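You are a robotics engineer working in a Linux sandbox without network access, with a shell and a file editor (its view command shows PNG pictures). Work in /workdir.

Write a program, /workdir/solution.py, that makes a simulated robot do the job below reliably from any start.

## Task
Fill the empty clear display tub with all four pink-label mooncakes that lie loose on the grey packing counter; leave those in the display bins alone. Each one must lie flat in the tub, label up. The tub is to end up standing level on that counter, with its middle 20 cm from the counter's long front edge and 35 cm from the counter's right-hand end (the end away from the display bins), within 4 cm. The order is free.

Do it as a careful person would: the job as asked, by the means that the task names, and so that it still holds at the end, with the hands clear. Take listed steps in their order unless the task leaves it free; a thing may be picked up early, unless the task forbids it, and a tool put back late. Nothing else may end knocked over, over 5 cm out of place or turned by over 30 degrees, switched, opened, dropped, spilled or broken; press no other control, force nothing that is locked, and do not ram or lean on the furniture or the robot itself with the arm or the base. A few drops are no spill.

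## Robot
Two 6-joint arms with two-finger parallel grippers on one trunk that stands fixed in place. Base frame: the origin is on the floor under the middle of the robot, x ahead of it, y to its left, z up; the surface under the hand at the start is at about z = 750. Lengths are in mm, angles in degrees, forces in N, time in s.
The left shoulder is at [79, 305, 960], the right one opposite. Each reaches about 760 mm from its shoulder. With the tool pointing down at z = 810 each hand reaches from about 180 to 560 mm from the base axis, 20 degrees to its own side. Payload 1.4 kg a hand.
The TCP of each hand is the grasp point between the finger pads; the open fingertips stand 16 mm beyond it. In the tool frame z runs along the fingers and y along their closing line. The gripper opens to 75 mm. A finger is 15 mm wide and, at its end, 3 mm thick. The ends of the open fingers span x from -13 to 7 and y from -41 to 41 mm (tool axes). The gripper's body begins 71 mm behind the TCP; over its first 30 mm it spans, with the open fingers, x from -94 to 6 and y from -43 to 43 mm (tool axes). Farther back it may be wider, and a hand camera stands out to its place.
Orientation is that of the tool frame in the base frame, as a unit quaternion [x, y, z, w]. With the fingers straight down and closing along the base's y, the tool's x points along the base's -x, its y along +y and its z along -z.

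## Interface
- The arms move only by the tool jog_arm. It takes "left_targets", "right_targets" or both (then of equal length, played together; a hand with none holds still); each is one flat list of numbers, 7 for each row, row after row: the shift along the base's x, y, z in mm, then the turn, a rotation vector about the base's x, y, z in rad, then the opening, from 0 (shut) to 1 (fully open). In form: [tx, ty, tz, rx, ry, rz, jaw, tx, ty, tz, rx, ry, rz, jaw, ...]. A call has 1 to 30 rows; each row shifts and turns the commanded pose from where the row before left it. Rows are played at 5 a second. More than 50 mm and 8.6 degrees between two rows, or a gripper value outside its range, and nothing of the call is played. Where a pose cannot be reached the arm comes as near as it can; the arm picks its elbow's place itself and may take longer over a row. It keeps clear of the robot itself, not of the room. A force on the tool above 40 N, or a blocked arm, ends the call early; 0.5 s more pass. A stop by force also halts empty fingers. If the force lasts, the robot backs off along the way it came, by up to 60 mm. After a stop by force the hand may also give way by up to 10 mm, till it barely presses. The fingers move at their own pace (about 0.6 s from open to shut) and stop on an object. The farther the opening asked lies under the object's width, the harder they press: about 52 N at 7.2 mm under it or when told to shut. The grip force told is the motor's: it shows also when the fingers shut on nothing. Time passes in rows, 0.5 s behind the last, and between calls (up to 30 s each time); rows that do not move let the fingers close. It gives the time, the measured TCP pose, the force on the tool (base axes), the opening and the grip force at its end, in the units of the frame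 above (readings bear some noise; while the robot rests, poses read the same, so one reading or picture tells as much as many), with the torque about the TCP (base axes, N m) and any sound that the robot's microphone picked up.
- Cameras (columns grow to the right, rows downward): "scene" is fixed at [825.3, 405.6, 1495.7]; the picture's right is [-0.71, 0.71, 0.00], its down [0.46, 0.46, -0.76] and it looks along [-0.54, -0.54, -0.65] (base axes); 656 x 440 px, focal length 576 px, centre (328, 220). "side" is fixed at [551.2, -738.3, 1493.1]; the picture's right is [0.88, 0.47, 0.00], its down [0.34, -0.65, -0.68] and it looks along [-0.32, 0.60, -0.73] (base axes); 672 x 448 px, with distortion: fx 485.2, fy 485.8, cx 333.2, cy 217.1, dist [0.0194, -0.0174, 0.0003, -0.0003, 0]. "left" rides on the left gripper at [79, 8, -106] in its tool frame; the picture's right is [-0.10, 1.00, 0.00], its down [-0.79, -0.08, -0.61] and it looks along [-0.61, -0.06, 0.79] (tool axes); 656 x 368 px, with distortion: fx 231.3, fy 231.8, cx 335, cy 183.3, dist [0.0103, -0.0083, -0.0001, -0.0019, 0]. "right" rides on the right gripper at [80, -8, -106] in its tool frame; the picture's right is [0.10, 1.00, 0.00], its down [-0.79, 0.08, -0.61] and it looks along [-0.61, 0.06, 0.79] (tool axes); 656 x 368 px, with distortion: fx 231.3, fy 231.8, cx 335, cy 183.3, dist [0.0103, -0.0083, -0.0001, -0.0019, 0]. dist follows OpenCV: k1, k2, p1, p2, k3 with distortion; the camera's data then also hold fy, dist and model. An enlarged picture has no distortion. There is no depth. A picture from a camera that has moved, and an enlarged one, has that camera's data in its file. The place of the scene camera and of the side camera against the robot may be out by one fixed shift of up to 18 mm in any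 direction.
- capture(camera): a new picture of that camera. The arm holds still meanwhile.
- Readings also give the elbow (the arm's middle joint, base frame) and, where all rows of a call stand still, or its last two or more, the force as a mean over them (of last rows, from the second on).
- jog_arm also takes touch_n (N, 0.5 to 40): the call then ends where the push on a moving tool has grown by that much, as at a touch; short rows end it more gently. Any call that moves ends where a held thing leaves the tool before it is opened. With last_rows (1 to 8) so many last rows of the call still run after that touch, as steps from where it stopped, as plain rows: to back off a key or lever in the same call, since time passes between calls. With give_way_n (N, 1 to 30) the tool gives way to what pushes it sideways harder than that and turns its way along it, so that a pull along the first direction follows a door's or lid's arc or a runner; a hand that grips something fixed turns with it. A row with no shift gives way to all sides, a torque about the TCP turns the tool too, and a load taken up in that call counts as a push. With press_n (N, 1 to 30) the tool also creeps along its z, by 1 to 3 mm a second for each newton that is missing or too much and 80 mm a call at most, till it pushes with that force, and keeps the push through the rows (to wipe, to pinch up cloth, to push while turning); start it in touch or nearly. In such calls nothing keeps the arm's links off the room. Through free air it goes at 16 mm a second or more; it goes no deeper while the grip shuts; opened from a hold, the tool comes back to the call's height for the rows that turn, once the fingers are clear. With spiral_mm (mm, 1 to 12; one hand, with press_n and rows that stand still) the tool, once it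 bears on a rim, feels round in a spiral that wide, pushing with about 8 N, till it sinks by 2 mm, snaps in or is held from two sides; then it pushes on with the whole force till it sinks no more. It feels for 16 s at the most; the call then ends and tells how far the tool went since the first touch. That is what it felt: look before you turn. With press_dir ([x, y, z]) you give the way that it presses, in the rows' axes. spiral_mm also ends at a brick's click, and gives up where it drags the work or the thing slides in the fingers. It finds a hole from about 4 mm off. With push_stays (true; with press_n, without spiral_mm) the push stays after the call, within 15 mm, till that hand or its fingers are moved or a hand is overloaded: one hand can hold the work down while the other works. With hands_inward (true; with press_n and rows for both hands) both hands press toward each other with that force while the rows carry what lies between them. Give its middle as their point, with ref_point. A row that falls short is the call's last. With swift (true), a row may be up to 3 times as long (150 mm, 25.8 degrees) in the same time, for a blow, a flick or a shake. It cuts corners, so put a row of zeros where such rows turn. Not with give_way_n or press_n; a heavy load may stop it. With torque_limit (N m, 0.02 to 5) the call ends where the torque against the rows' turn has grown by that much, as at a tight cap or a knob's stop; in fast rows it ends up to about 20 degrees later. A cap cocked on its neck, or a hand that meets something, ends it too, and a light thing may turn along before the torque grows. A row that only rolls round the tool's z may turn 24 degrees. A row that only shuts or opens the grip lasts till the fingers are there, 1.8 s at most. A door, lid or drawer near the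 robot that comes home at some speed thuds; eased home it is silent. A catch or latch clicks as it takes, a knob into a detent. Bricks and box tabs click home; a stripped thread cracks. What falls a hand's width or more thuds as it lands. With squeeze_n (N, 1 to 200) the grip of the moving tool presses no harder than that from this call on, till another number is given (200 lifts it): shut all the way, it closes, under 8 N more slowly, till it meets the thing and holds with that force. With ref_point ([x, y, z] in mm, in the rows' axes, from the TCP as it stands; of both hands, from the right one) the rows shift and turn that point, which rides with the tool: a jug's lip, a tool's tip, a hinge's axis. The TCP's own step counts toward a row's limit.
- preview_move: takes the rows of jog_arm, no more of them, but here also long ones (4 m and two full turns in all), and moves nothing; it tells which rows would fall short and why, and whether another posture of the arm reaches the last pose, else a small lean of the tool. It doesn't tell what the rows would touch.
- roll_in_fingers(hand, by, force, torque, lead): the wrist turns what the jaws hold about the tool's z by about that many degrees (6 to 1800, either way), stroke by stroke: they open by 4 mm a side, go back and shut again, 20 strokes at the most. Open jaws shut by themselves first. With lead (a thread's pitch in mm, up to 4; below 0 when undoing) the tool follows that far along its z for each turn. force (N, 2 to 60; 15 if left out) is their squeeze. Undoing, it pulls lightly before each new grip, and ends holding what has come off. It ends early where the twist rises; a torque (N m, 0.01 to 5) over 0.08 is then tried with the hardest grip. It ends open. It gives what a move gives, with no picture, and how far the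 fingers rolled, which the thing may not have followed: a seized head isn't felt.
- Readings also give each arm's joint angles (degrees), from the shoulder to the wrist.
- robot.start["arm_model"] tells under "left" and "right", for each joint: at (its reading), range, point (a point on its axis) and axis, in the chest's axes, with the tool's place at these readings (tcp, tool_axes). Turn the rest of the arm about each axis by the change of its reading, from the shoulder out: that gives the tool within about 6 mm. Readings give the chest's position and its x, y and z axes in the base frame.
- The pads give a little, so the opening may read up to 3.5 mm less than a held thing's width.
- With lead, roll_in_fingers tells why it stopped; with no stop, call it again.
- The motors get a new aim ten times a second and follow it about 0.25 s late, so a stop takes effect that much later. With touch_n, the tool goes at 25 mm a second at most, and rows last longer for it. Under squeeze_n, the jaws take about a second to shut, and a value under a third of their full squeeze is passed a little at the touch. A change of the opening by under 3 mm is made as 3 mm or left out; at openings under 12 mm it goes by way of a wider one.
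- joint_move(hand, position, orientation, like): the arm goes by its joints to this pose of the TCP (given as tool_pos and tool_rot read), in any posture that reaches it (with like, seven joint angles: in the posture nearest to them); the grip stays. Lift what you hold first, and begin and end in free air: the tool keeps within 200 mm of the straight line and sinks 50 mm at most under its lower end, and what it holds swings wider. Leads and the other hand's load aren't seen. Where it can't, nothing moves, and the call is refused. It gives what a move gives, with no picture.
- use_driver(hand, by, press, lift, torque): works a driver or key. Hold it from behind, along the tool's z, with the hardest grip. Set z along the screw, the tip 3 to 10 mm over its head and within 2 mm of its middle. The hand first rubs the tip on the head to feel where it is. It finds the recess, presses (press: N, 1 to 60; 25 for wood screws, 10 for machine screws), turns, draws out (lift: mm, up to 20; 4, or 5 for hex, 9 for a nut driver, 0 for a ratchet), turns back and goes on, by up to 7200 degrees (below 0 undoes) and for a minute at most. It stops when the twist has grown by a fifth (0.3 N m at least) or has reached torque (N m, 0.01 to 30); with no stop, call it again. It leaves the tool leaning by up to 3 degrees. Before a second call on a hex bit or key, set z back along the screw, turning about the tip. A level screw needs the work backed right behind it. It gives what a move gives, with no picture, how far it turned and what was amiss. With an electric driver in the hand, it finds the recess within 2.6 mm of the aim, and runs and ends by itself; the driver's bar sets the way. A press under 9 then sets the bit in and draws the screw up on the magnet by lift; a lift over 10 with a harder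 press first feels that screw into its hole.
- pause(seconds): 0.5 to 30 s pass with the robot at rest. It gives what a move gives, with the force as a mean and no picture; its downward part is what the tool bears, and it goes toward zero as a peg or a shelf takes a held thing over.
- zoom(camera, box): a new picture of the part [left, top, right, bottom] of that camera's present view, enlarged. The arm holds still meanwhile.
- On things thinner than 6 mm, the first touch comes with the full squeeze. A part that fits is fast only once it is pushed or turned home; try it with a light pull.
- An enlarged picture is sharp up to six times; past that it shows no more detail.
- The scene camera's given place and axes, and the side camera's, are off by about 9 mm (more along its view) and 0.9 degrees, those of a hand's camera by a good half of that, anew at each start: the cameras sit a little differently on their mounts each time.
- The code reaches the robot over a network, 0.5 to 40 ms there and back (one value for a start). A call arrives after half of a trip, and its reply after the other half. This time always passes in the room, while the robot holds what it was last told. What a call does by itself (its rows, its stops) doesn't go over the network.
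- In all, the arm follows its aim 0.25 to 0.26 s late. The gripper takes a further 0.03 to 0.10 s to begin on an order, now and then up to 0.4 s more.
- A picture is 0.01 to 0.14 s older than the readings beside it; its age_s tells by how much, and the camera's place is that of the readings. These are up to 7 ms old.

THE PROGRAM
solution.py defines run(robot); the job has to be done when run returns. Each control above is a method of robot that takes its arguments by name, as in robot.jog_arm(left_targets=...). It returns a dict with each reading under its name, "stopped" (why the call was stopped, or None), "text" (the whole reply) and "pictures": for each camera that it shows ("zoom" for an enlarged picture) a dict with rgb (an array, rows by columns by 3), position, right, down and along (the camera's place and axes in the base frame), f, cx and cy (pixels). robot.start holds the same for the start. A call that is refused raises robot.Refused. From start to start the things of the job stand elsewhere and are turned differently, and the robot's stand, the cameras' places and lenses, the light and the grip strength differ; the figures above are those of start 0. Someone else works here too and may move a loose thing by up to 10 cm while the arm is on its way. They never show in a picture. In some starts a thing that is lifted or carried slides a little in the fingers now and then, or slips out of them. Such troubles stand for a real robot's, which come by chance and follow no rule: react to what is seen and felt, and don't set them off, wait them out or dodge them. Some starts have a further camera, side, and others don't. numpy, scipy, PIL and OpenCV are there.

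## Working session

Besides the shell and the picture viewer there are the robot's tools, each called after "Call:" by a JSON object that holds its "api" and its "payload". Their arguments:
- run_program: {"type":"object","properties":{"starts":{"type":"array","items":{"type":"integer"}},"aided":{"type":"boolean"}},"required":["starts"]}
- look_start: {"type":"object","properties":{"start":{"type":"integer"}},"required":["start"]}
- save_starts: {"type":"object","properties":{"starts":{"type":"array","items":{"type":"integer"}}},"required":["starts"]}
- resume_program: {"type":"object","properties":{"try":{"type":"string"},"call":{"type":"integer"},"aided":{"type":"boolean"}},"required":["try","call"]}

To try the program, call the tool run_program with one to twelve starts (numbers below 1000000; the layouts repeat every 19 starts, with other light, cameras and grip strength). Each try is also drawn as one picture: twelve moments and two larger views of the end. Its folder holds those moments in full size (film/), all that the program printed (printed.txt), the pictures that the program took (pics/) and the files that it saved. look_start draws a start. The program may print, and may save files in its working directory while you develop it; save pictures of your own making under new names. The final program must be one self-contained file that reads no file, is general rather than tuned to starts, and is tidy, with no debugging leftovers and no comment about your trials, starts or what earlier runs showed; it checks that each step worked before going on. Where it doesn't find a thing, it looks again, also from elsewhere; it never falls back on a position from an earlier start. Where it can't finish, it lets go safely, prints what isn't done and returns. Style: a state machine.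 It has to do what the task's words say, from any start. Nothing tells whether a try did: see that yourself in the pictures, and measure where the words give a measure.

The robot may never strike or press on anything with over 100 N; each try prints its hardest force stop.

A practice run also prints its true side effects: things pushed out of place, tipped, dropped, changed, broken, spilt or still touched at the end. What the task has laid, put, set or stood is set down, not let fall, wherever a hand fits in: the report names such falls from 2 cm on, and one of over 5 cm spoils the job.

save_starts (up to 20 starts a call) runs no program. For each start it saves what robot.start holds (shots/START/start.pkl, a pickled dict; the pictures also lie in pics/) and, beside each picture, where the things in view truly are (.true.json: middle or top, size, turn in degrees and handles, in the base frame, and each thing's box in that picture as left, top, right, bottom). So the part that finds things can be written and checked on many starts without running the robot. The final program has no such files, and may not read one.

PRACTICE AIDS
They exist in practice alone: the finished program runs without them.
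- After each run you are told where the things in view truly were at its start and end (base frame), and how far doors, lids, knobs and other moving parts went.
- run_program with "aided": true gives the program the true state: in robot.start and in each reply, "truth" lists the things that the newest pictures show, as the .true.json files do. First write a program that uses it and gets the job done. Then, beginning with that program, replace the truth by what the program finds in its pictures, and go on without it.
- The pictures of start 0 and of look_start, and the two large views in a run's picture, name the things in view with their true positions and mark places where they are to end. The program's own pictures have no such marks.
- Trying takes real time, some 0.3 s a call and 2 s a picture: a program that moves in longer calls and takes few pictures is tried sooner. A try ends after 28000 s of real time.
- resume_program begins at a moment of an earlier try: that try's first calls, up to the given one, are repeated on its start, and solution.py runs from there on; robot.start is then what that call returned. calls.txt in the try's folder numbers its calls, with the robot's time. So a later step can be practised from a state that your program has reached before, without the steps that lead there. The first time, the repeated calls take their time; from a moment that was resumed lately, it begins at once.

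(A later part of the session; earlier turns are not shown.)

View /workdir/tmp/a.png

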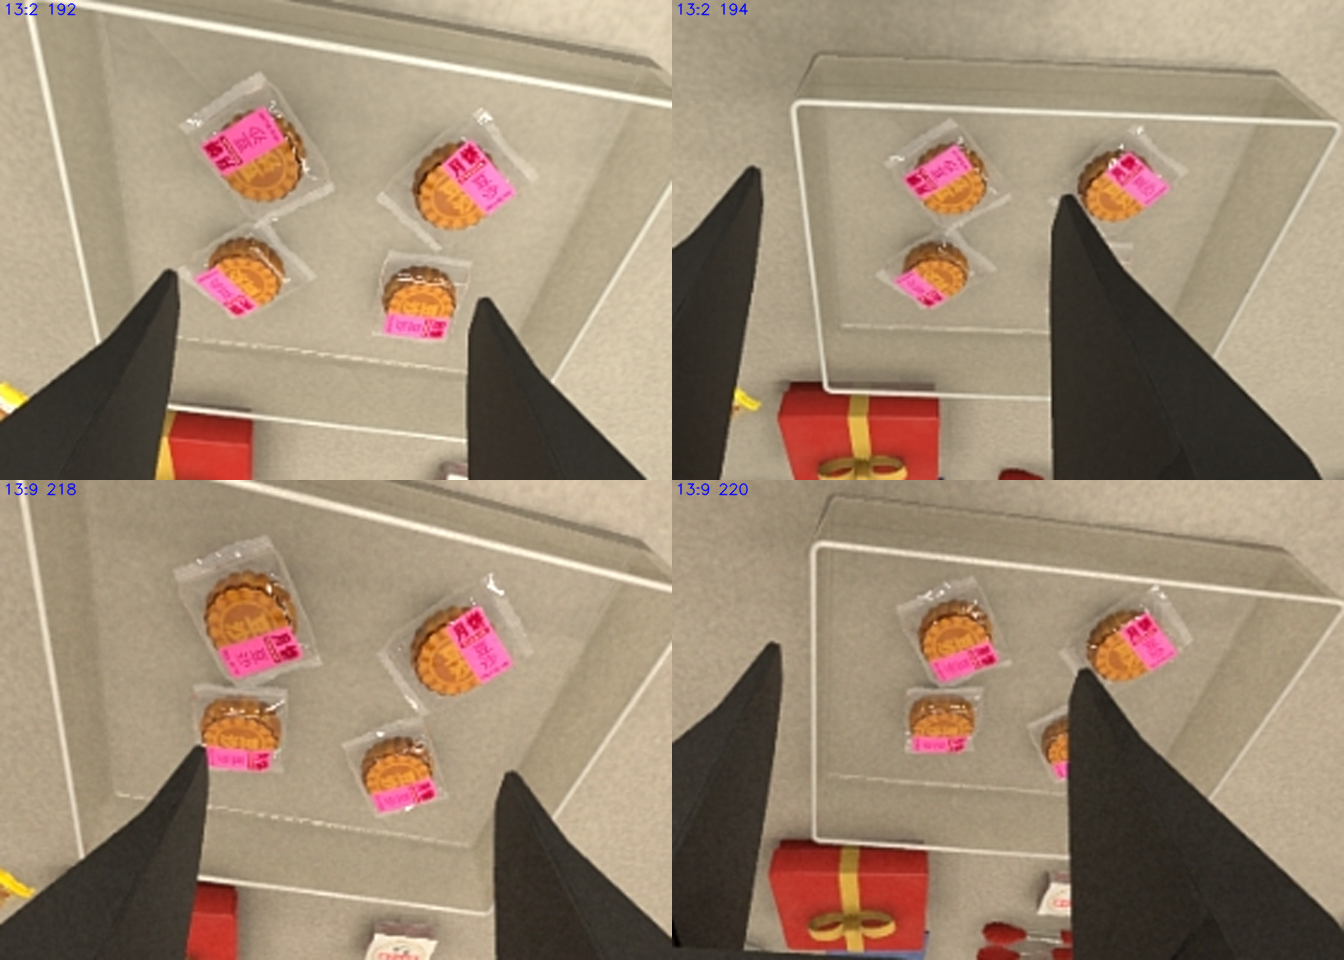

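```bash
cd /workdir && cat mk.sh && wc -l dev/p*.py && cat dev/p0_head.py dev/p1_vision.py
```

```text
#!/bin/bash
cd /workdir
cat dev/p0_head.py dev/p1_vision.py dev/p2_arm.py dev/p3_plan.py dev/p4_job.py > solution.py
if [ "$1" != final ]; then cat dev/p9_debug.py $2 >> solution.py; fi
python3 -c "import solution" && wc -l solution.py
   88 dev/p0_head.py
  496 dev/p1_vision.py
  166 dev/p2_arm.py
  209 dev/p3_plan.py
  479 dev/p4_job.py
   76 dev/p9_debug.py
 1514 total
"""Fill the clear display tub with the four loose mooncakes and stand it at its place.

The program is a state machine (class Job).  It maps the counter from all
cameras, steers each grip and each release by the hand's own camera, and
finally slides the tub to its place, measured from the counter's corner.
Lengths are in mm, angles in degrees, forces in N.
"""
import copy
from dataclasses import dataclass, field, replace

import cv2
import numpy as np
from scipy.optimize import least_squares, linear_sum_assignment
from scipy.spatial import cKDTree
from scipy.spatial.transform import Rotation

# The job
CAKE_COUNT = 4
GOAL_FROM_FRONT = 200.0
GOAL_FROM_END = 350.0

# The things
TOP = 750.0                             # height of the counter
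COUNTER_SIZE = np.array([760.0, 1550.0])
STRIP = 12.0                            # width of its black front strip
RIM_HALF = np.array([154.0, 131.5])     # half length and half width of the tub's rim
RIM_Z = TOP + 73.5
TUB_FLOOR = TOP + 4.0
CAKE_RINGS = [(25.6, 3.4), (26.6, 10.6), (24.6, 18.1)]     # its barrel: radius and height
CAKE_HEIGHT = 25.0                      # with the wrapper
WRAP_HALF = np.array([42.0, 30.5])      # half length and half width of the wrapper
LABEL_HALF = np.array([10.5, 22.3])
LABEL_HEIGHT = 20.5
LABEL_SHIFT = 15.0                      # from the cake's middle, along the wrapper

HANDS = ("left", "right")
UP = np.array([0.0, 0.0, 1.0])


# ---------------------------------------------------------------- geometry

def wrap(angle, period=360.0):
    """The equivalent angle nearest to zero."""
    return (angle + period / 2) % period - period / 2


def heading(vector):
    return float(np.degrees(np.arctan2(vector[1], vector[0])))


def turn2(angle):
    c, s = np.cos(np.radians(angle)), np.sin(np.radians(angle))
    return np.array([[c, -s], [s, c]])


def turn3(degrees):
    return Rotation.from_rotvec(np.radians(degrees)).as_matrix()


def at_height(xy, z):
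    xy = np.asarray(xy, float)
    return np.concatenate([xy[..., :2], np.zeros_like(xy[..., :1]) + z], -1)


def distance(a, b):
    """Distance in the plan view."""
    return float(np.hypot(a[0] - b[0], a[1] - b[1]))


@dataclass
class Frame:
    """A place and a turn in the plan view."""
    xy: np.ndarray
    yaw: float

    def world(self, local):
        return np.asarray(local, float) @ turn2(self.yaw).T + self.xy

    def local(self, world):
        return (np.asarray(world, float)[..., :2] - self.xy) @ turn2(self.yaw)


def box_distance(frame, half, points):
    """Signed plan distance of points from a rectangle's outline, negative inside."""
    over = np.abs(frame.local(points)) - half
    return np.linalg.norm(np.maximum(over, 0), axis=-1) + np.minimum(over.max(-1), 0)


# ---------------------------------------------------------------- pictures

class View:
    """A picture with its camera.  A hand's camera errs by a turn about the TCP (pivot)."""

    def __init__(self, picture, pivot=None):
        self.rgb = picture["rgb"]
        self.size = np.array(self.rgb.shape[1::-1])
        self.place = np.array(picture["position"], float)
        axes = np.array([picture["right"], picture["down"], picture["along"]], float)
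        self.axes = Rotation.from_matrix(axes).as_matrix()
        self.focal = np.array([picture["f"], picture.get("fy", picture["f"])])
        self.centre = np.array([picture["cx"], picture["cy"]]) - 0.5
        self.dist = np.array(picture.get("dist", np.zeros(5)), float)
        self.on_hand = pivot is not None
        self.pivot = np.array(pivot, float) if self.on_hand else self.place.copy()
        self.tilt_doubt, self.height_doubt = (3.5, 5.0) if self.on_hand else (0.7, 10.0)
        self._classify_colours()

    def _classify_colours(self):
        image = self.rgb.astype(np.float32)
        hsv = cv2.cvtColor(image, cv2.COLOR_RGB2HSV)
        pale = (hsv[..., 1] < 0.35) & (hsv[..., 2] >= np.median(hsv[..., 2]))
        self.balanced = image / np.median(image[pale], axis=0)
        hue, sat, self.value = cv2.split(cv2.cvtColor(self.balanced, cv2.COLOR_RGB2HSV))
        hue = wrap(hue)
        self.pink = (hue > -58) & (hue < -13) & (sat > 0.28) & (self.value > 0.45)
        self.crust = (hue > 14) & (hue < 40) & (sat > 0.38) & (self.value > 0.3)
        self.veiled = ((hue > -58) & (hue < -13) | (hue > 10) & (hue < 48)) & (sat > 0.2) & (self.value > 0.2)
        self.warm = (hue > -58) & (hue < 40) & (sat > 0.36) & (self.value > 0.2) | self.pink
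        dark = ((self.value < 0.47) & (sat < 0.36) | (self.value < 0.2)).astype(np.uint8)
        dark = cv2.morphologyEx(dark, cv2.MORPH_OPEN, np.ones((5, 5), np.uint8))
        self.robot = grow(dark, 3)
        labels = cv2.connectedComponents(dark)[1]
        self.own_hand = grow(np.isin(labels, labels[-1][dark[-1] > 0]), 5)
        self.own_hand[:int(0.35 * len(dark))] = False

    def corrected(self, turn=(0, 0, 0), shift=(0, 0, 0)):
        """The same picture with the camera turned about its pivot and shifted."""
        view = copy.copy(self)
        rotation = turn3(turn)
        view.place = self.pivot + rotation @ (self.place - self.pivot) + shift
        view.pivot = self.pivot + shift
        view.axes = self.axes @ rotation.T
        return view

    def project(self, points):
        v = (np.asarray(points, float) - self.place) @ self.axes.T
        x, y = (v[..., i] / np.maximum(v[..., 2], 1.0) for i in (0, 1))
        k1, k2, p1, p2, _ = self.dist
        r2 = np.minimum(x * x + y * y, 4.0)
        gain = 1 + k1 * r2 + k2 * r2 * r2
        xy = np.clip(x * y, -2.0, 2.0)
        bent = np.stack([x * gain + 2 * p1 * xy + p2 * (r2 + 2 * np.minimum(x * x, 4.0)),
                         y * gain + 2 * p2 * xy + p1 * (r2 + 2 * np.minimum(y * y, 4.0))], -1)
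        return bent * self.focal + self.centre

    def sights(self, pixels):
        """Lines of sight in the camera's axes, scaled to depth 1."""
        flat = (np.asarray(pixels, float).reshape(-1, 1, 2) - self.centre) / self.focal
        flat = cv2.undistortPoints(flat, np.eye(3), self.dist).reshape(-1, 2)
        return at_height(flat, 1.0)

    def meet(self, sights, z):
        """Where lines of sight meet the level z; very far off for those that do not."""
        rays = sights @ self.axes
        return self.place[:2] + rays[:, :2] * ((self.place[2] - z) / np.maximum(-rays[:, 2:], 1e-3))

    def shows(self, pixels, margin=2):
        return np.all((pixels >= margin) & (pixels <= self.size - 1 - margin), axis=-1)

    def sample(self, image, pixels):
        index = np.clip(np.rint(pixels), 0, self.size - 1).astype(int)
        return image[index[..., 1], index[..., 0]]


def remap(image, pixels):
    pixels = np.asarray(pixels, np.float32)
    return cv2.remap(image, pixels[..., 0], pixels[..., 1], cv2.INTER_LINEAR,
                     borderMode=cv2.BORDER_REPLICATE)


def grow(mask, radius):
    kernel = cv2.getStructuringElement(cv2.MORPH_ELLIPSE, (2 * radius + 1,) * 2)
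    return cv2.dilate(mask.astype(np.uint8), kernel) > 0


def blobs(mask, least):
    """The pixels (column, row) of each connected patch of at least that many."""
    count, labels, stats, _ = cv2.connectedComponentsWithStats(mask.astype(np.uint8))
    return [np.argwhere(labels == i)[:, ::-1] for i in range(1, count) if stats[i, 4] >= least]


# ---------------------------------------------------------------- finding the tub

def bright_lines(view):
    """Pixels on the crests of thin pale lines, with the lines' direction and contrast."""
    grey = view.balanced.min(2)
    grid = np.dstack(np.meshgrid(*map(np.arange, view.size))).astype(np.float32)
    found = []
    for sigma in (1.0, 2.0, 4.0) if view.on_hand else (1.0,):
        smooth = cv2.GaussianBlur(grey, (0, 0), sigma)
        wide = cv2.GaussianBlur(grey, (0, 0), 1.4 * sigma)
        xx, xy, yy = (cv2.Sobel(wide, cv2.CV_32F, 2 - i, i) for i in range(3))
        angle = 0.5 * np.arctan2(2 * xy, xx - yy)
        along = np.dstack([np.cos(angle), np.sin(angle)])
        across = np.dstack([-along[..., 1], along[..., 0]])
        before, after = remap(smooth, grid - across), remap(smooth, grid + across)
        flank = np.maximum(*(remap(smooth, grid + k * sigma * across) for k in (-3, 3)))
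        contrast = (smooth - flank) / np.maximum(smooth, 0.5)
        crest = (smooth > before) & (smooth >= after) & (contrast > 0.025) & (smooth > 0.55)
        crest &= ~grow(view.warm, 1)
        offset = 0.5 * (after - before)[crest] / (2 * smooth - before - after)[crest]
        found.append((grid[crest] + offset[:, None] * across[crest], along[crest], contrast[crest]))
    return [np.concatenate(part) for part in zip(*found)]


def rim_samples():
    """Points along the rim's straight parts, their directions and their side's number."""
    points, tangents, sides = [], [], []
    for side, (axis, sign) in enumerate([(0, 1), (0, -1), (1, 1), (1, -1)]):
        for s in np.arange(-RIM_HALF[axis] + 10, RIM_HALF[axis] - 9, 6.0):
            points.append(np.roll([s, sign * RIM_HALF[1 - axis]], axis))
            tangents.append(np.roll([1.0, 0.0], axis))
            sides.append(side)
    return np.array(points), np.array(tangents), np.array(sides)


RIM_POINTS, RIM_TANGENTS, RIM_SIDES = rim_samples()


def rim_guesses(view, lines, centre, span, yaws):
    """The best few (x, y, yaw, camera tilt x, camera tilt y, camera height) of a coarse search."""
    pixels, along, contrast = lines
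    starts, ends = view.sights(pixels), view.sights(pixels + along)
    weight = np.minimum(contrast / 0.08, 1.0).astype(np.float32)
    order = np.argsort(weight)
    starts, ends, weight = starts[order], ends[order], weight[order]
    cell = 5.0
    steps = np.rint(RIM_HALF / cell).astype(int)
    half = int(span / cell + steps[0])
    tilts = np.arange(-6.0, 6.1, 2.0) if view.on_hand else [0.0]
    guesses = []
    for tilt in [(a, b) for a in tilts for b in tilts]:
        tilted = view.corrected((*tilt, 0))
        points = tilted.meet(starts, RIM_Z)
        delta = tilted.meet(ends, RIM_Z) - points
        direction = np.degrees(np.arctan2(delta[:, 1], delta[:, 0]))
        for yaw in yaws:
            frame = Frame(centre, yaw)
            index = np.rint(frame.local(points) / cell).astype(int) + half
            inside = np.all((index >= 0) & (index <= 2 * half), axis=1)
            score = 0
            for axis in (0, 1):
                use = inside & (np.abs(wrap(direction - yaw - 90 * axis, 180)) < 14)
                votes = np.zeros((2 * half + 1,) * 2, np.float32)
                votes[index[use, axis], index[use, 1 - axis]] = weight[use]
                votes = cv2.dilate(votes, np.ones((2, 3), np.uint8))
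                votes = cv2.boxFilter(votes, -1, (1, 2 * int(steps[axis]) + 1), normalize=False)
                votes = np.roll(votes, steps[1 - axis], 1) + np.roll(votes, -steps[1 - axis], 1)
                score = score + (votes.T if axis else votes)
            edge = int(steps[0])
            score = score[edge:-edge, edge:-edge]
            best = np.array(np.unravel_index(np.argmax(score), score.shape))
            xy = frame.world((best + edge - half) * cell)
            guesses.append((score.max() - 0.1 * np.dot(tilt, tilt), np.r_[xy, yaw, tilt, 0.0]))
    guesses.sort(key=lambda guess: -guess[0])
    chosen = []
    for _, guess in guesses:
        if all(distance(guess, other) > 20 or abs(wrap(guess[2] - other[2], 180)) > 8
               for other in chosen):
            chosen.append(guess)
            if len(chosen) == 5:
                break
    return chosen


def fit_rim(view, lines, tree, state):
    """Pull a guess onto the lines; gives its score, the length seen of each side and the state."""
    pixels, along, contrast = lines
    doubt = np.array([view.tilt_doubt, view.tilt_doubt, view.height_doubt])
    hidden = grow(view.warm, 2) | view.robot

    def drawn(x, offset=0.0):
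        points = Frame(x[:2], x[2]).world(RIM_POINTS + offset * RIM_TANGENTS)
        return view.corrected((x[3], x[4], 0), (0, 0, x[5])).project(at_height(points, RIM_Z))

    for gate in (12.0, 7.0, 4.0, 2.5, 1.5):
        model = drawn(state)
        tangent = drawn(state, 1.0) - model
        scale = np.linalg.norm(tangent, axis=1) + 1e-9
        tangent /= scale[:, None]
        normal = tangent[:, ::-1] * [1, -1]
        reach = gate * np.clip(scale, 0.7, 2.0)
        _, near = tree.query(model, 16)
        gap = pixels[near] - model[:, None]
        off = np.abs(np.einsum("nkc,nc->nk", gap, normal))
        fits = ((np.abs(np.einsum("nkc,nc->nk", along[near], tangent)) > 0.95)
                & (off < reach[:, None]) & (np.linalg.norm(gap, axis=2) < reach[:, None] + 1.5))
        merit = fits * np.minimum(contrast[near] / 0.08, 1.0) * (1 - 0.5 * off / reach[:, None])
        matched = (merit.max(1) > 0) & view.shows(model)
        if matched.sum() < 15:
            return -np.inf, np.zeros(4), state
        target = pixels[near[np.arange(len(near)), merit.argmax(1)]][matched]
        weight = 0.7 * merit.max(1)[matched] / np.clip(scale[matched], 1.0, 2.0)

        def misfit(x):
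            error = np.sum((drawn(x)[matched] - target) * normal[matched], axis=1) * weight
            return np.r_[np.sign(error) * np.sqrt(2 * np.hypot(1, error) - 2), x[3:] / doubt]

        state = least_squares(misfit, state, x_scale=[3, 3, 1, 1, 1, 3], max_nfev=12).x
    missing = view.shows(model, 6) & ~matched & ~view.sample(hidden, model)
    score = merit.max(1)[matched].sum() - 0.5 * missing.sum() - 0.5 * np.sum((state[3:] / doubt) ** 2)
    return score, 6.0 * np.bincount(RIM_SIDES[matched], minlength=4), state


@dataclass
class TubSight:
    tub: Frame
    view: View          # with the camera's tilt and height corrected by the rim
    sides: np.ndarray   # the length seen of each side
    score: float


def find_tub(view, expected=None, span=170.0):
    """Find the tub by its pale rim: within span of the expected frame if one is given, else anywhere."""
    lines = bright_lines(view)
    if len(lines[0]) < 50:
        return None
    if expected is None:
        centre, span, yaws = np.array([450.0, -50.0]), 585.0, np.arange(0, 180, 3.0)
    else:
        centre, yaws = expected.xy, expected.yaw + np.arange(-4, 5) * min(span / 20, 3.0)
    tree = cKDTree(lines[0])
    fits = [fit_rim(view, lines, tree, guess) for guess in rim_guesses(view, lines, centre, span, yaws)]
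    score, sides, state = max((fit for fit in fits if distance(fit[2], centre) < span + 10),
                              key=lambda fit: fit[0], default=(0, None, None))
    if score < 25 or min(sides[:2].max(), sides[2:].max()) < 50:
        return None
    corrected = view.corrected((state[3], state[4], 0), (0, 0, state[5]))
    yaw = state[2] if expected is None else expected.yaw + wrap(state[2] - expected.yaw, 180)
    return TubSight(Frame(state[:2], yaw), corrected, sides, score)


# ---------------------------------------------------------------- finding the cakes

@dataclass
class Cake(Frame):
    """A mooncake; yaw points from its middle to its label."""
    base: float = TOP       # height of its underside
    label: float = 1.0      # share of the label that shows
    misfit: float = 0.0     # how far its outline is from that of a cake lying flat
    doubt: float = 0.0      # how far its place may be off
    whole: bool = True      # nothing hides a part of it

    @property
    def label_up(self):
        return self.label > 0.2

    @property
    def middle(self):
        return at_height(self.xy, self.base + CAKE_HEIGHT / 2)


COMPASS = np.array([turn2(a)[:, 0] for a in np.arange(0, 360, 15.0)])
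SQUARE = np.array([[1, 1], [1, -1], [-1, -1], [-1, 1]])


def cake_outline(cake):
    """Points whose hull is the coloured part of a cake."""
    parts = [at_height(cake.xy + radius * COMPASS, cake.base + z) for radius, z in CAKE_RINGS]
    if cake.label:
        parts.append(at_height(cake.world(SQUARE * LABEL_HALF + [LABEL_SHIFT, 0]), cake.base + LABEL_HEIGHT))
    return np.concatenate(parts)


def plan_shape(view, pixels, z):
    """Middle, area, long direction and slenderness of a patch's hull laid onto a level."""
    hull = cv2.convexHull(np.asarray(pixels, np.int32))[:, 0]
    plan = view.meet(view.sights((hull[:, None] + 0.4 * SQUARE).reshape(-1, 2)), z)
    origin = plan.mean(0)
    m = cv2.moments(cv2.convexHull((plan - origin).astype(np.float32)))
    area = max(m["m00"], 1e-6)
    spread = np.array([m["mu20"] - m["mu02"], 2 * m["mu11"]])
    return (origin + np.array([m["m10"], m["m01"]]) / area, area, heading(spread) / 2,
            np.linalg.norm(spread) / max(m["mu20"] + m["mu02"], 1e-6))


def fit_outline(view, pixels, hidden, cake, base, leeway):
    """Move a cake until its outline fits that of the pixels, wherever it is not hidden."""
    ray = cake.middle - view.place
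    scale = view.focal[0] / max(ray @ view.axes[2], 40.0)
    reach = pixels @ COMPASS.T
    extent, tips = reach.max(0), pixels[reach.argmax(0)]
    free = view.shows(tips) & ~view.sample(hidden, tips)
    if free.sum() < 10 or scale < 0.25:
        return None

    def misfit(x):
        outline = view.project(cake_outline(replace(cake, xy=x[:2], base=x[2])))
        error = ((outline @ COMPASS.T).max(0) + x[3] - extent)[free]
        return np.r_[error / (0.6 + 0.6 * scale), (x[2] - base) / leeway, (x[3] - 0.4) / 0.4]

    fit = least_squares(misfit, np.r_[cake.xy, cake.base, 0.4], loss="soft_l1")
    cake = replace(cake, xy=fit.x[:2], base=fit.x[2], whole=bool(free.sum() > 20),
                   misfit=float(np.sqrt(np.sum(fit.fun ** 2) / free.sum())))
    slant = np.linalg.norm(ray) / max(-ray[2], 0.3 * np.linalg.norm(ray))
    cake.doubt = (1 + cake.misfit) * slant / scale * (1 if cake.whole else 2)
    return cake


def fit_cake(view, pixels, base, leeway):
    """Fit a lying cake to a patch; None if the patch is something else."""
    cake = Cake(view.meet(view.sights(pixels.mean(0)), base + 12)[0], 0.0, base, label=0.0)
    label = pixels[view.sample(view.pink, pixels)]
    for _ in range(2):
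        if len(label) >= max(8, 0.02 * len(pixels)):
            middle, area, direction, slender = plan_shape(view, label, cake.base + LABEL_HEIGHT)
            cake.label = area / (4 * LABEL_HALF.prod())
            cake.yaw = heading(middle - cake.xy)
            if slender > 0.4 and 0.6 < cake.label < 1.6:
                cake.yaw += wrap(direction + 90 - cake.yaw, 180)
        cake = fit_outline(view, pixels, view.robot, cake, base, leeway)
        if cake is None:
            return None
    return cake if cake.misfit < (4.0 if cake.label else 1.6) else None


def follow_cake(view, known):
    """Fit a cake that is known to lie about there, in a view from close by; None if it does not."""
    mask = cake_mask(view)
    scale = view.focal[0] / np.linalg.norm(known.middle - view.place)
    cake = known
    for margin in (18, 10, 4):
        gate = np.zeros(mask.shape, np.uint8)
        cv2.fillConvexPoly(gate, cv2.convexHull(np.rint(view.project(cake_outline(cake))).astype(np.int32)), 1)
        area = gate.sum()
        gate = grow(gate, int(margin * scale))
        pixels = np.argwhere(mask & gate)[:, ::-1]
        if len(pixels) < 0.3 * area:
            return None
        cake = fit_outline(view, pixels, view.robot | grow(~gate, 2), cake, known.base, 7.0)
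        if cake is None:
            return None
    if cake.misfit > 4.0:
        return None
    # Seen from the side, the wrapper's ends veil the cake, so its size says little about its distance.
    sight = (cake.middle - view.place) / np.linalg.norm(cake.middle - view.place)
    unsure = sight * (sight @ (cake.middle - known.middle)) * np.clip(1 + 2 * sight[2], 0, 0.7)
    return replace(cake, xy=cake.xy - unsure[:2], base=cake.base - unsure[2])


def split_patch(view, patch, base):
    """Share a patch out among its labels, as cakes close together can run into one."""
    alone = np.zeros(view.pink.shape, bool)
    alone[patch[:, 1], patch[:, 0]] = True
    plan = view.meet(view.sights(patch), base + 15)
    seeds = []
    for label in blobs(grow(alone & view.pink, 1), 20):
        middle, area, _, _ = plan_shape(view, label, base + LABEL_HEIGHT)
        if area > 2 * LABEL_HALF.prod() and all(distance(middle, seed) > 38 for seed in seeds):
            seeds.append(middle)
    if len(seeds) < 2:
        return [patch]
    for _ in range(6):
        owner = cKDTree(seeds).query(plan)[1]
        seeds = [plan[owner == i].mean(0) for i in np.unique(owner)]
    return [patch[owner == i] for i in np.unique(owner)]


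def cake_mask(view):
    """Crust and label colour, with the paler parts beside it that the wrapper veils."""
    def solid(mask):
        return cv2.morphologyEx(mask.astype(np.uint8), cv2.MORPH_OPEN, np.ones((3, 3), np.uint8)) > 0

    vivid = solid(view.warm) & (view.pink | view.crust)
    return solid(view.veiled | view.warm & grow(vivid, 2)) & grow(vivid, 20 if view.on_hand else 2)


def cake_patches(view):
    mask = cake_mask(view)
    for patch in blobs(grow(mask, 2), 80):
        patch = patch[view.sample(mask, patch)]
        crust, pink, warm = (view.sample(colour, patch).mean() for colour in (view.crust, view.pink, view.warm))
        if crust > 0.12 and crust + pink > 0.7 * warm:
            yield patch


def find_cakes(view, base=TOP, leeway=2.0):
    """All that looks like a mooncake whose underside is within about leeway of that height."""
    cakes = [fit_cake(view, part, base, leeway)
             for patch in cake_patches(view) for part in split_patch(view, patch, base)]
    return [cake for cake in cakes if cake is not None]


# ---------------------------------------------------------------- the fingers, the counter

def camera_shift(views, position, rotation, opening):
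    """How a hand's camera sits off its given place (tool axes), by where its fingertips show.

    The views are from different places; the last one is of the given pose of the tool.
    """
    view = views[-1]
    tips = position + np.array([[7.0, side * (opening / 2 + 1.3), 16.0] for side in (-1, 1)]) @ rotation.T
    light = cv2.GaussianBlur(np.max([v.value for v in views], axis=0), (0, 0), 0.7)
    seen = []
    for column, row in np.rint(view.project(tips)).astype(int):
        window = light[row - 35:row + 50, column - 35:column + 35]
        level = 0.65 * np.percentile(window, 5) + 0.35 * np.percentile(window, 70)
        fingers = [b for b in blobs(window < level, 40) if b[:, 1].max() == len(window) - 1]
        if not fingers:
            return None
        finger = max(fingers, key=len)
        top = finger[:, 1].min()
        if top < 2:
            return None
        seen.append([column - 35 + finger[finger[:, 1] <= top + 2, 0].mean(), row - 35 + top - 1.0])
    fit = least_squares(lambda x: (view.corrected(shift=x).project(tips) - seen).ravel(), np.zeros(3))
    return fit.x @ rotation if np.abs(fit.fun).max() < 3 and np.abs(fit.x).max() < 25 else None


def plan_picture(view, points):
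    """What the view shows at points of the counter's top: colours, and which are not hidden."""
    pixels = view.project(at_height(points, TOP))
    shown = view.shows(pixels)
    if view.on_hand:
        shown &= ~view.sample(view.own_hand, pixels)
    return remap(cv2.GaussianBlur(view.balanced, (0, 0), 0.8), pixels), shown


def tint(colours, reference):
    """How far colours differ from a reference, brightness aside."""
    ratio = np.log(np.maximum(colours, 0.02) / reference)
    return ratio.max(-1) - ratio.min(-1)


def find_counter(view, spot):
    """The counter's front edge and right-hand end, from its black strip in front of a spot on it.

    Gives a frame on the front edge, x into the counter and y along the edge to the left,
    and whether its origin is the corner; None if the strip does not show.
    """
    xs, ys = np.arange(-450, 0, 2.0), np.arange(-1000, 500, 3.0)
    ring, shown = plan_picture(view, spot + np.arange(20, 220, 10)[:, None, None] * COMPASS)
    if shown.sum() < 20:
        return None
    reference = np.median(ring[shown], axis=0)

    def strip_marks(frame):
        colours, shown = plan_picture(view, frame.world(np.dstack(np.meshgrid(xs, ys))))
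        light = colours.mean(2) / reference.mean()
        top = (light > 0.55) & (tint(colours, reference) < 0.14) & shown
        marks = (light < 0.5 * np.roll(light, -7, 1)) & shown & np.roll(top, -7, 1) & np.roll(top, -11, 1)
        return marks, light, shown

    def best_line(yaws):
        counts = [strip_marks(Frame(spot, yaw))[0].sum(0) for yaw in yaws]
        counts = cv2.blur(np.array(counts, np.float32), (5, 1))
        row, column = np.unravel_index(np.argmax(counts), counts.shape)
        return yaws[row], column

    yaw, _ = best_line(np.arange(-14, 14.1, 2.0))
    yaw, column = best_line(yaw + np.arange(-1.5, 1.6, 0.25))
    marks, light, shown = strip_marks(Frame(spot, yaw))
    if not 6 <= column < len(xs) - 16:
        return None
    on_strip = marks[:, column - 2:column + 3].any(1)
    if on_strip.sum() < 45:
        return None
    profile = np.median(light[on_strip, column:column + 12], axis=0)
    inner = np.interp((profile[0] + profile[-1]) / 2, np.maximum.accumulate(profile), xs[column:column + 12])
    runs = np.flatnonzero(np.convolve(on_strip, np.ones(6), "valid") == 6)
    if not len(runs):
        return None
    end = runs[0]
    beyond = slice(max(end - 12, 0), max(end - 2, 0))
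    is_corner = bool(end > 12 and shown[beyond, column:column + 12].all()
                     and np.median(light[beyond, column]) > 0.35)
    return Frame(Frame(spot, yaw).world([inner - STRIP, ys[end] - 1.5]), yaw), is_corner


def find_clutter(view, tub, cakes):
    """Places on the counter's level where a hand's camera shows outlines of other things."""
    smooth = np.log(cv2.GaussianBlur(view.balanced, (0, 0), 1.5) + 0.1)
    slope = np.hypot(*(cv2.Sobel(smooth, cv2.CV_32F, 1 - i, i) for i in (0, 1))).max(2) / 8
    edges = ((slope > 0.028) & ~grow(view.own_hand, 4)).astype(np.uint8)
    patches = blobs(edges, 40)
    if not patches:
        return np.zeros((0, 2))
    sights = view.sights(np.concatenate(patches)[::3])
    known = np.zeros(len(sights), bool)
    for share in np.linspace(0, 1, 4):
        known |= box_distance(tub, RIM_HALF, view.meet(sights, TOP + share * (RIM_Z - TOP))) < 35
        for cake in cakes:
            known |= np.linalg.norm(view.meet(sights, TOP + share * CAKE_HEIGHT) - cake.xy, axis=1) < 58
    return np.unique(np.rint(view.meet(sights[~known], TOP) / 5), axis=0) * 5
```

```bash
cd /workdir && cat dev/p2_arm.py dev/p3_plan.py
```

```text
# ---------------------------------------------------------------- the arms

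BASES = {"left": np.array([60.0, 300.0]), "right": np.array([60.0, -300.0])}
SHOULDER_Z, SHOULDER_OUT = 960.0, 20.0
UPPER_ARM, FOREARM, FOREARM_KINK, WRIST = 264.0, 252.2, 13.76, 74.0
TCP_FROM_WRIST = np.array([44.0, 0.0, 166.3])
JOINT_LIMITS = np.array([100.0, 118.0, 150.0, 88.0, 88.0, 118.0])
FULL_REACH = 512.0          # from shoulder to wrist; with a straighter elbow the arm moves erratically
BEAM, BEAM_HALF, BEAM_TOP = Frame(np.array([40.0, 0.0]), 0.0), np.array([122.0, 442.0]), 862.0
OPENING = 75.0


def orientation(yaw, tilt):
    """Tool axes: the jaws close level, the fingers lean from straight down toward yaw."""
    angles = np.stack(np.broadcast_arrays(yaw, 180.0 - np.asarray(tilt)), -1)
    return Rotation.from_euler("ZY", angles, degrees=True).as_matrix()


def joint_angles(hand, positions, rotations):
    """Swing, shoulder, elbow bend, wrist nod, wrist sideways and roll for poses of the tool.

    Also gives how much reach is left; where none is, the angles are those of the nearest pose.
    """
    wrist = positions - rotations @ TCP_FROM_WRIST - at_height(BASES[hand], SHOULDER_Z)
    swing = np.arctan2(wrist[:, 1], wrist[:, 0])
    in_plane = Rotation.from_rotvec(-swing[:, None] * UP).as_matrix() @ rotations
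    pitch = np.arctan2(in_plane[:, 0, 2], in_plane[:, 2, 2]) % (2 * np.pi)
    out = np.hypot(wrist[:, 0], wrist[:, 1]) - SHOULDER_OUT - WRIST * np.sin(pitch)
    up = wrist[:, 2] - WRIST * np.cos(pitch)
    reach = np.hypot(out, up)
    bend = np.arccos((np.clip(reach, 20, FULL_REACH) ** 2 - UPPER_ARM ** 2 - FOREARM ** 2) / (2 * UPPER_ARM * FOREARM))
    shoulder = np.arctan2(out, up) - np.arctan2(FOREARM * np.sin(bend), UPPER_ARM + FOREARM * np.cos(bend))
    angles = [swing, shoulder, bend, pitch - shoulder - bend - np.radians(FOREARM_KINK),
              np.arcsin(np.clip(in_plane[:, 1, 2], -1, 1)), np.arctan2(in_plane[:, 1, 0], in_plane[:, 1, 1])]
    return np.degrees(np.stack(angles, -1)), FULL_REACH - reach


def joint_slack(hand, positions, rotations):
    """Degrees left to the nearest joint limit, or mm of reach if these are fewer."""
    angles, reach_left = joint_angles(hand, positions, rotations)
    return np.minimum(np.min(JOINT_LIMITS - np.abs(angles), axis=1), reach_left)


def tool_poses(angles):
    """Positions (from the shoulder) and rotations of the tool for rows of joint angles."""
    axes = [UP, (0, 1, 0), (0, 1, 0), (0, 1, 0), (-1, 0, 0), UP]
    links = [(SHOULDER_OUT, 0, 0), UPPER_ARM * UP, FOREARM * UP, WRIST * UP, (0, 0, 0), TCP_FROM_WRIST]
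    positions, rotations = 0.0, np.eye(3)
    for angle, axis, link in zip((angles + [0, 0, 0, FOREARM_KINK, 0, 0]).T, axes, links):
        rotations = rotations @ turn3(np.outer(angle, axis))
        positions = positions + rotations @ link
    return positions, rotations


def joint_lag(reach):
    """How far friction holds each joint behind its aim, with the tool that far out."""
    return np.array([0.2, 0.05 + reach / 660, 0.35, 0.25, 0.3, 0.25])


@dataclass
class Pose:
    xyz: np.ndarray
    yaw: float
    tilt: float

    def moved(self, shift):
        return Pose(self.xyz + shift, self.yaw, self.tilt)


class Setback(Exception):
    """A step has not worked out."""


class Arm:
    """One arm with its gripper and camera.  Every move starts from where the tool reads."""

    def __init__(self, robot, hand):
        self.robot, self.hand = robot, hand
        self.base = BASES[hand]
        self.jaw = 1.0
        self.lead = np.zeros(6)
        self.camera_shift = np.zeros(3)
        self.read(robot.start)

    def read(self, reply):
        self.position = np.array(reply[f"{self.hand}_tool_pos"])
        self.rotation = Rotation.from_quat(reply[f"{self.hand}_tool_rot"]).as_matrix()
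        self.width = reply[f"{self.hand}_width"]

    @property
    def pose(self):
        yaw = wrap(heading(self.rotation[:, 1]) - 90)
        fingers = self.rotation[:, 2]
        return Pose(self.position, yaw, heading([-fingers[2], fingers[:2] @ turn2(yaw)[:, 0]]))

    def play(self, rows, **options):
        """Play rows of shift and turn."""
        for first in range(0, len(rows), 30):
            targets = [float(v) for row in rows[first:first + 30] for v in (*row, self.jaw)]
            reply = self.robot.jog_arm(**{f"{self.hand}_targets": targets}, **options)
            self.read(reply)
            if reply["stopped"]:
                raise Setback(reply["stopped"])

    def glide(self, goal, step=42.0):
        """Ease along a straight line to a pose, leading each joint by its lag."""
        start = self.pose
        way, turn = goal.xyz - start.xyz, np.array([goal.yaw - start.yaw, goal.tilt - start.tilt])
        count = int(np.pi / 2 * max(np.linalg.norm(way) / step, np.linalg.norm(turn) / 5.5)) + 1
        shares = (1 - np.cos(np.linspace(0, np.pi, count + 1))) / 2
        positions = start.xyz + shares[:, None] * way
        rotations = orientation(start.yaw + shares * turn[0], start.tilt + shares * turn[1])
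        rotations[0] = self.rotation
        angles, _ = joint_angles(self.hand, positions, rotations)
        leads = [self.lead]
        for position, change in zip(positions[1:], np.diff(angles, axis=0)):
            lag = joint_lag(distance(position, self.base))
            leads.append(np.clip(leads[-1] + 4 * change, -lag, lag))
        self.lead = leads[-1]
        positions, rotations = tool_poses(angles + leads)
        turns = Rotation.from_matrix(rotations[1:] @ rotations[:-1].transpose(0, 2, 1))
        self.play(np.c_[np.diff(positions, axis=0), turns.as_rotvec()])

    def move(self, goal, within=20.0, step=42.0):
        """Go to a pose, and make up for the joints' give until the tool reads near enough."""
        for _ in range(3):
            self.glide(goal, step)
            if np.linalg.norm(goal.xyz - self.position) < within:
                return
        if np.linalg.norm(goal.xyz - self.position) > within + 12:
            raise Setback(f"the {self.hand} arm does not get to {goal.xyz.round()}")

    def descend(self, goal, stage=14.0):
        """Go down to a pose in stages, each making up for the drift of the last.

        Ends where the tool is held up; gives the height still missing.
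        """
        slope = (self.position - goal.xyz) / max(self.position[2] - goal.xyz[2], 12.0)
        stalled = 0.0
        while (missing := self.position[2] - goal.xyz[2]) > 2 and stalled < 14:
            before, down = self.position[2], min(missing, stage)
            self.glide(goal.moved((missing - down) * slope), 14.0)
            stalled += max(down - (before - self.position[2]), 1.0)
        return missing

    def touch_down(self, lowest):
        """Creep down to that height; where the tool no longer follows, ease off and stop."""
        heights = [self.position[2]]
        while heights[-1] > lowest:
            self.play([(0, 0, -1.6, 0, 0, 0)] * 2)
            heights.append(self.position[2])
            if len(heights) > 2 and heights[-3] - heights[-1] < 2.2:
                self.play([(0, 0, 5.0, 0, 0, 0)])
                return

    def grip(self, opening, force):
        """Move the fingers toward an opening, pressing no harder than the force."""
        self.jaw = opening / OPENING
        self.play(np.zeros((7, 6)), squeeze_n=force)

    def look(self):
        view = View(self.robot.capture(camera=self.hand)["pictures"][self.hand], self.position)
        view.place += self.rotation @ self.camera_shift
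        return view


# ---------------------------------------------------------------- choosing poses

TRAVEL_Z = TOP + 155.0          # the hands and their loads pass over all that stands near
CLUTTER_HEIGHT = 120.0          # assumed for things that are neither cake nor tub
GRIP_HEIGHT = 19.0              # of the TCP above a cake's underside
SLOT = np.array([62.0, 48.0])   # the cakes' places, from the tub's middle
TILTS = np.arange(0.0, 56.0, 5.0)
SWING_STEP = 6.0
SWINGS = np.arange(-96.0, 97.0, SWING_STEP)
RELAY_COST = 30.0
BARRED = 1000.0


def hand_outline():
    """Points on the open fingers, their rack and the camera, in the tool's axes."""
    points = []
    for z, front, side in [(16, -6, 40.5), (4, -17, 42), (-10, -31, 45), (-22, -43, 51),
                           (-33, -55, 58), (-50, -100, 67), (-68, -100, 67)]:
        along = np.linspace(front, 7, 2 + (7 - front) // 15)
        points += [(x, y, z) for x in along for y in (-side, side)]
        if side > 60:
            points += [(x, y, z) for x in (front, 7) for y in np.linspace(-52, 52, 8)]
    points += [(86 + x, y, z - 128) for x, z in 15 * COMPASS[::4] for y in np.linspace(-28, 28, 5)]
    return np.array(points + [(x, 0, -120) for x in (10, 25, 40, 55)], float)


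HAND_OUTLINE = hand_outline()
CAMERA_PLACE = np.array([80.0, 0.0, -106.0])


@dataclass
class Surroundings:
    """What a hand has to keep clear of."""
    tub: Frame
    cakes: list
    failed: list        # poses at which a grip or a release has failed
    clutter: np.ndarray = field(default_factory=lambda: np.zeros((0, 2)))

    def without(self, cake):
        return replace(self, cakes=[c for c in self.cakes if c is not cake])

    def in_tub(self, xy):
        return box_distance(self.tub, RIM_HALF, xy) < 0

    def gaps(self, points):
        """How far points are from the tub's walls, from each cake and from the clutter."""
        plan, z = points[..., :2], points[..., 2]
        columns = [(np.abs(box_distance(self.tub, RIM_HALF - 2, plan)) - 2, RIM_Z + 2)]
        columns += [(np.linalg.norm(plan - c.xy, axis=-1) - WRAP_HALF[1], c.base + CAKE_HEIGHT) for c in self.cakes]
        if len(self.clutter):
            columns.append((cKDTree(self.clutter).query(plan)[0], TOP + CLUTTER_HEIGHT))
        return [np.hypot(np.maximum(gap, 0), np.maximum(z - top, 0)) for gap, top in columns]


def robot_gaps(points):
    """How far points are from the beam that bears the arms, and from the arms' feet on it."""
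    beam = np.hypot(np.maximum(box_distance(BEAM, BEAM_HALF, points), 0), np.maximum(points[..., 2] - BEAM_TOP, 0))
    return [beam - 8] + [np.linalg.norm(points[..., :2] - base, axis=-1) - 65 for base in BASES.values()]


def forward(yaw):
    return np.stack([np.cos(np.radians(yaw)), np.sin(np.radians(yaw))], -1)


def entry_way(around, xy, yaw, tilt):
    """From a pose at a place back to where the hand comes in: along the fingers, but upright in the tub."""
    if around.in_tub(xy):
        return 85.0 * UP
    return 36.0 * at_height(-np.tan(np.radians(np.minimum(tilt, 35.0)))[..., None] * forward(yaw), 1.0)


def grip_position(xy, base, yaw, tilt):
    """Where the TCP is when the pads are beside the middle of a cake."""
    short = 3.0 + 6.0 * np.sin(np.radians(tilt))
    lift = np.maximum(tilt - 40.0, 0.0) / 5
    return at_height(xy - short[..., None] * forward(yaw), base + GRIP_HEIGHT) + lift[..., None] * UP


def grip_pose(hand, cake, yaw, tilt):
    """The pose for a grip, leaning farther than asked if the cake is not to be reached otherwise."""
    tilts = np.arange(tilt, max(tilt, TILTS[-1]) + 0.5)
    positions = grip_position(cake.xy, cake.base, yaw, tilts)
    _, reach_left = joint_angles(hand, positions, orientation(yaw, tilts))
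    least = int(np.argmax(np.minimum(reach_left, 0.0)))
    return Pose(positions[least], yaw, tilts[least])


def over(hand, pose):
    """The pose at travel height from which a hand comes down to the given one."""
    outward = pose.xyz[:2] - BASES[hand]
    reach = np.linalg.norm(outward)
    back = np.clip(reach - 400, 0, 45) * outward / reach
    return Pose(at_height(pose.xyz[:2] - back, TRAVEL_Z), pose.yaw, pose.tilt)


@dataclass
class Options:
    """The ways in which a hand can be at a cake's place: a cost for each tilt and yaw."""
    xy: np.ndarray
    base: float
    yaws: np.ndarray
    costs: np.ndarray

    def pose(self, tilt_index):
        yaw, tilt = self.yaws[self.costs[tilt_index].argmin()], TILTS[tilt_index]
        return Pose(grip_position(self.xy, self.base, yaw, tilt), yaw, tilt)


def hand_options(hand, xy, base, around, favoured_yaw=0.0):
    """Rate the poses at a cake's place by the room left to the joints and round the hand."""
    yaws = heading(xy - BASES[hand]) + SWINGS
    yaws += wrap(favoured_yaw - yaws[0], SWING_STEP)
    swing, tilt = (grid.ravel() for grid in np.meshgrid(SWINGS, TILTS))
    yaw = np.tile(yaws, len(TILTS))
    positions, rotations = grip_position(xy, base, yaw, tilt), orientation(yaw, tilt)
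    slack = np.minimum(joint_slack(hand, positions, rotations),
                       joint_slack(hand, positions + entry_way(around, xy, yaw, tilt), rotations))
    costs = BARRED * (slack < -12) + 4 * np.clip(3 - slack, 0, None) + 8 * np.clip(1 - slack / 35, 0, 1) ** 2
    costs += (swing / 90) ** 2 + (tilt / 40) ** 2
    points = positions[:, None] + HAND_OUTLINE @ rotations.transpose(0, 2, 1)
    floor = points[:, HAND_OUTLINE[:, 2] < -40, 2] - TOP + 4
    for gap in around.gaps(points) + robot_gaps(points) + [floor]:
        least = gap.min(1)
        costs += 12 * np.clip(1 - least / 28, 0, 1) ** 2 + 10 * np.clip(9 - least, 0, None)
    for pose in around.failed:
        if distance(pose.xyz, xy) < 35:
            costs += 6 * (np.abs(wrap(yaw - pose.yaw)) < 25)
    return Options(xy, base, yaws, costs.reshape(len(TILTS), -1))


def pick_options(hand, cake, around):
    """As hand_options.  A grip holds best on the wrapper's long sides, and worst on its corners."""
    options = hand_options(hand, cake.xy, cake.base, around.without(cake), cake.yaw)
    askew = np.abs(wrap(options.yaws - cake.yaw, 180))
    options.costs += np.interp(askew, [0, 10, 28, 60, 78, 90], [0, 0.1, 1, 1, 0.5, 0.4]) * (8 + TILTS[:, None] / 4)
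    return options


def place_options(hand, xy, around):
    return hand_options(hand, xy, TUB_FLOOR if around.in_tub(xy) else TOP, around)


def tipping_cost(change):
    """A held cake tips by as much as the hand's tilt changes."""
    return (change / 9) ** 2 + BARRED * (np.abs(change) > 26)


def transfer(pick, place):
    """The cost of the best way from a pick to a place, and the pose for the pick."""
    costs = pick.costs.min(1)[:, None] + place.costs.min(1) + tipping_cost(TILTS[:, None] - TILTS)
    return costs.min(), pick.pose(int(costs.min(1).argmin()))


def tub_slots(around):
    """For each quarter of the tub, the best place for a further cake and what it costs."""
    quarter = np.dstack(np.meshgrid(SLOT[0] + np.arange(-60, 25, 6), SLOT[1] + np.arange(-48, 19, 6))).reshape(-1, 2)
    slots = []
    for signs in SQUARE:
        spots = around.tub.world(quarter * signs)
        costs = np.sum(((quarter - SLOT) / 12) ** 2, axis=1)
        for cake in around.cakes:
            if around.in_tub(cake.xy):
                gap = np.linalg.norm(spots - cake.xy, axis=1)
                costs += (np.maximum(92 - gap, 0) / 4) ** 2 + BARRED * (gap < 70)
        slots.append((spots[costs.argmin()], costs.min()))
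    return slots


def relay_spots(around, counter):
    """Free places on the counter, those that both hands reach best first."""
    spots = counter.world(np.dstack(np.meshgrid(np.arange(100, 300, 30), np.arange(100, 1200, 30))).reshape(-1, 2))
    spots = spots[(np.min(around.gaps(at_height(spots, TOP)), axis=0) > 90) & ~around.in_tub(spots)]
    return spots[np.argsort(np.max([np.linalg.norm(spots - base, axis=1) for base in BASES.values()], axis=0))]


def choose_move(loose, around):
    """Share the tub's quarters out among the loose cakes.

    Gives the cake to take first, the hand, and its place in the tub; or None for the place
    if it has to be fetched nearer first.  Gives None if no cake is within reach.
    """
    slots = tub_slots(around)
    places = {hand: [place_options(hand, xy, around) for xy, _ in slots] for hand in HANDS}
    table, efforts = [], []
    for cake in loose:
        picks = {hand: pick_options(hand, cake, around) for hand in HANDS}
        nearer = min(HANDS, key=lambda hand: picks[hand].costs.min())
        efforts.append(picks[nearer].costs.min())
        table.append([min([(transfer(picks[hand], places[hand][i])[0] + extra, hand, xy) for hand in HANDS]
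                          + [(efforts[-1] + RELAY_COST + extra, nearer, None)], key=lambda way: way[0])
                      for i, (xy, extra) in enumerate(slots)])
    rows, columns = linear_sum_assignment([[way[0] for way in row] for row in table])
    first, slot = min(zip(rows, columns), key=lambda pair: efforts[pair[0]])
    cost, hand, xy = table[first][slot]
    return (loose[first], hand, xy) if cost < BARRED else None


def look_pose(hand, xy, span=330.0):
    """A pose from which the hand's camera sees a place from about that far, clear of the fingers."""
    yaw = np.clip(heading(xy - BASES[hand]), -75, 75)
    poses = []
    for tilt in np.arange(0.0, 51.0, 5.0):
        camera = at_height(xy, TOP) - span * orientation(yaw, tilt + 24)[:, 2]
        xyz = camera - orientation(yaw, tilt) @ CAMERA_PLACE
        poses.append(Pose(at_height(xyz, max(xyz[2], TRAVEL_Z)), yaw, tilt))
    slack = joint_slack(hand, np.array([p.xyz for p in poses]), orientation(yaw, [p.tilt for p in poses]))
    return poses[int(np.argmax(np.minimum(slack, 12)))]
```

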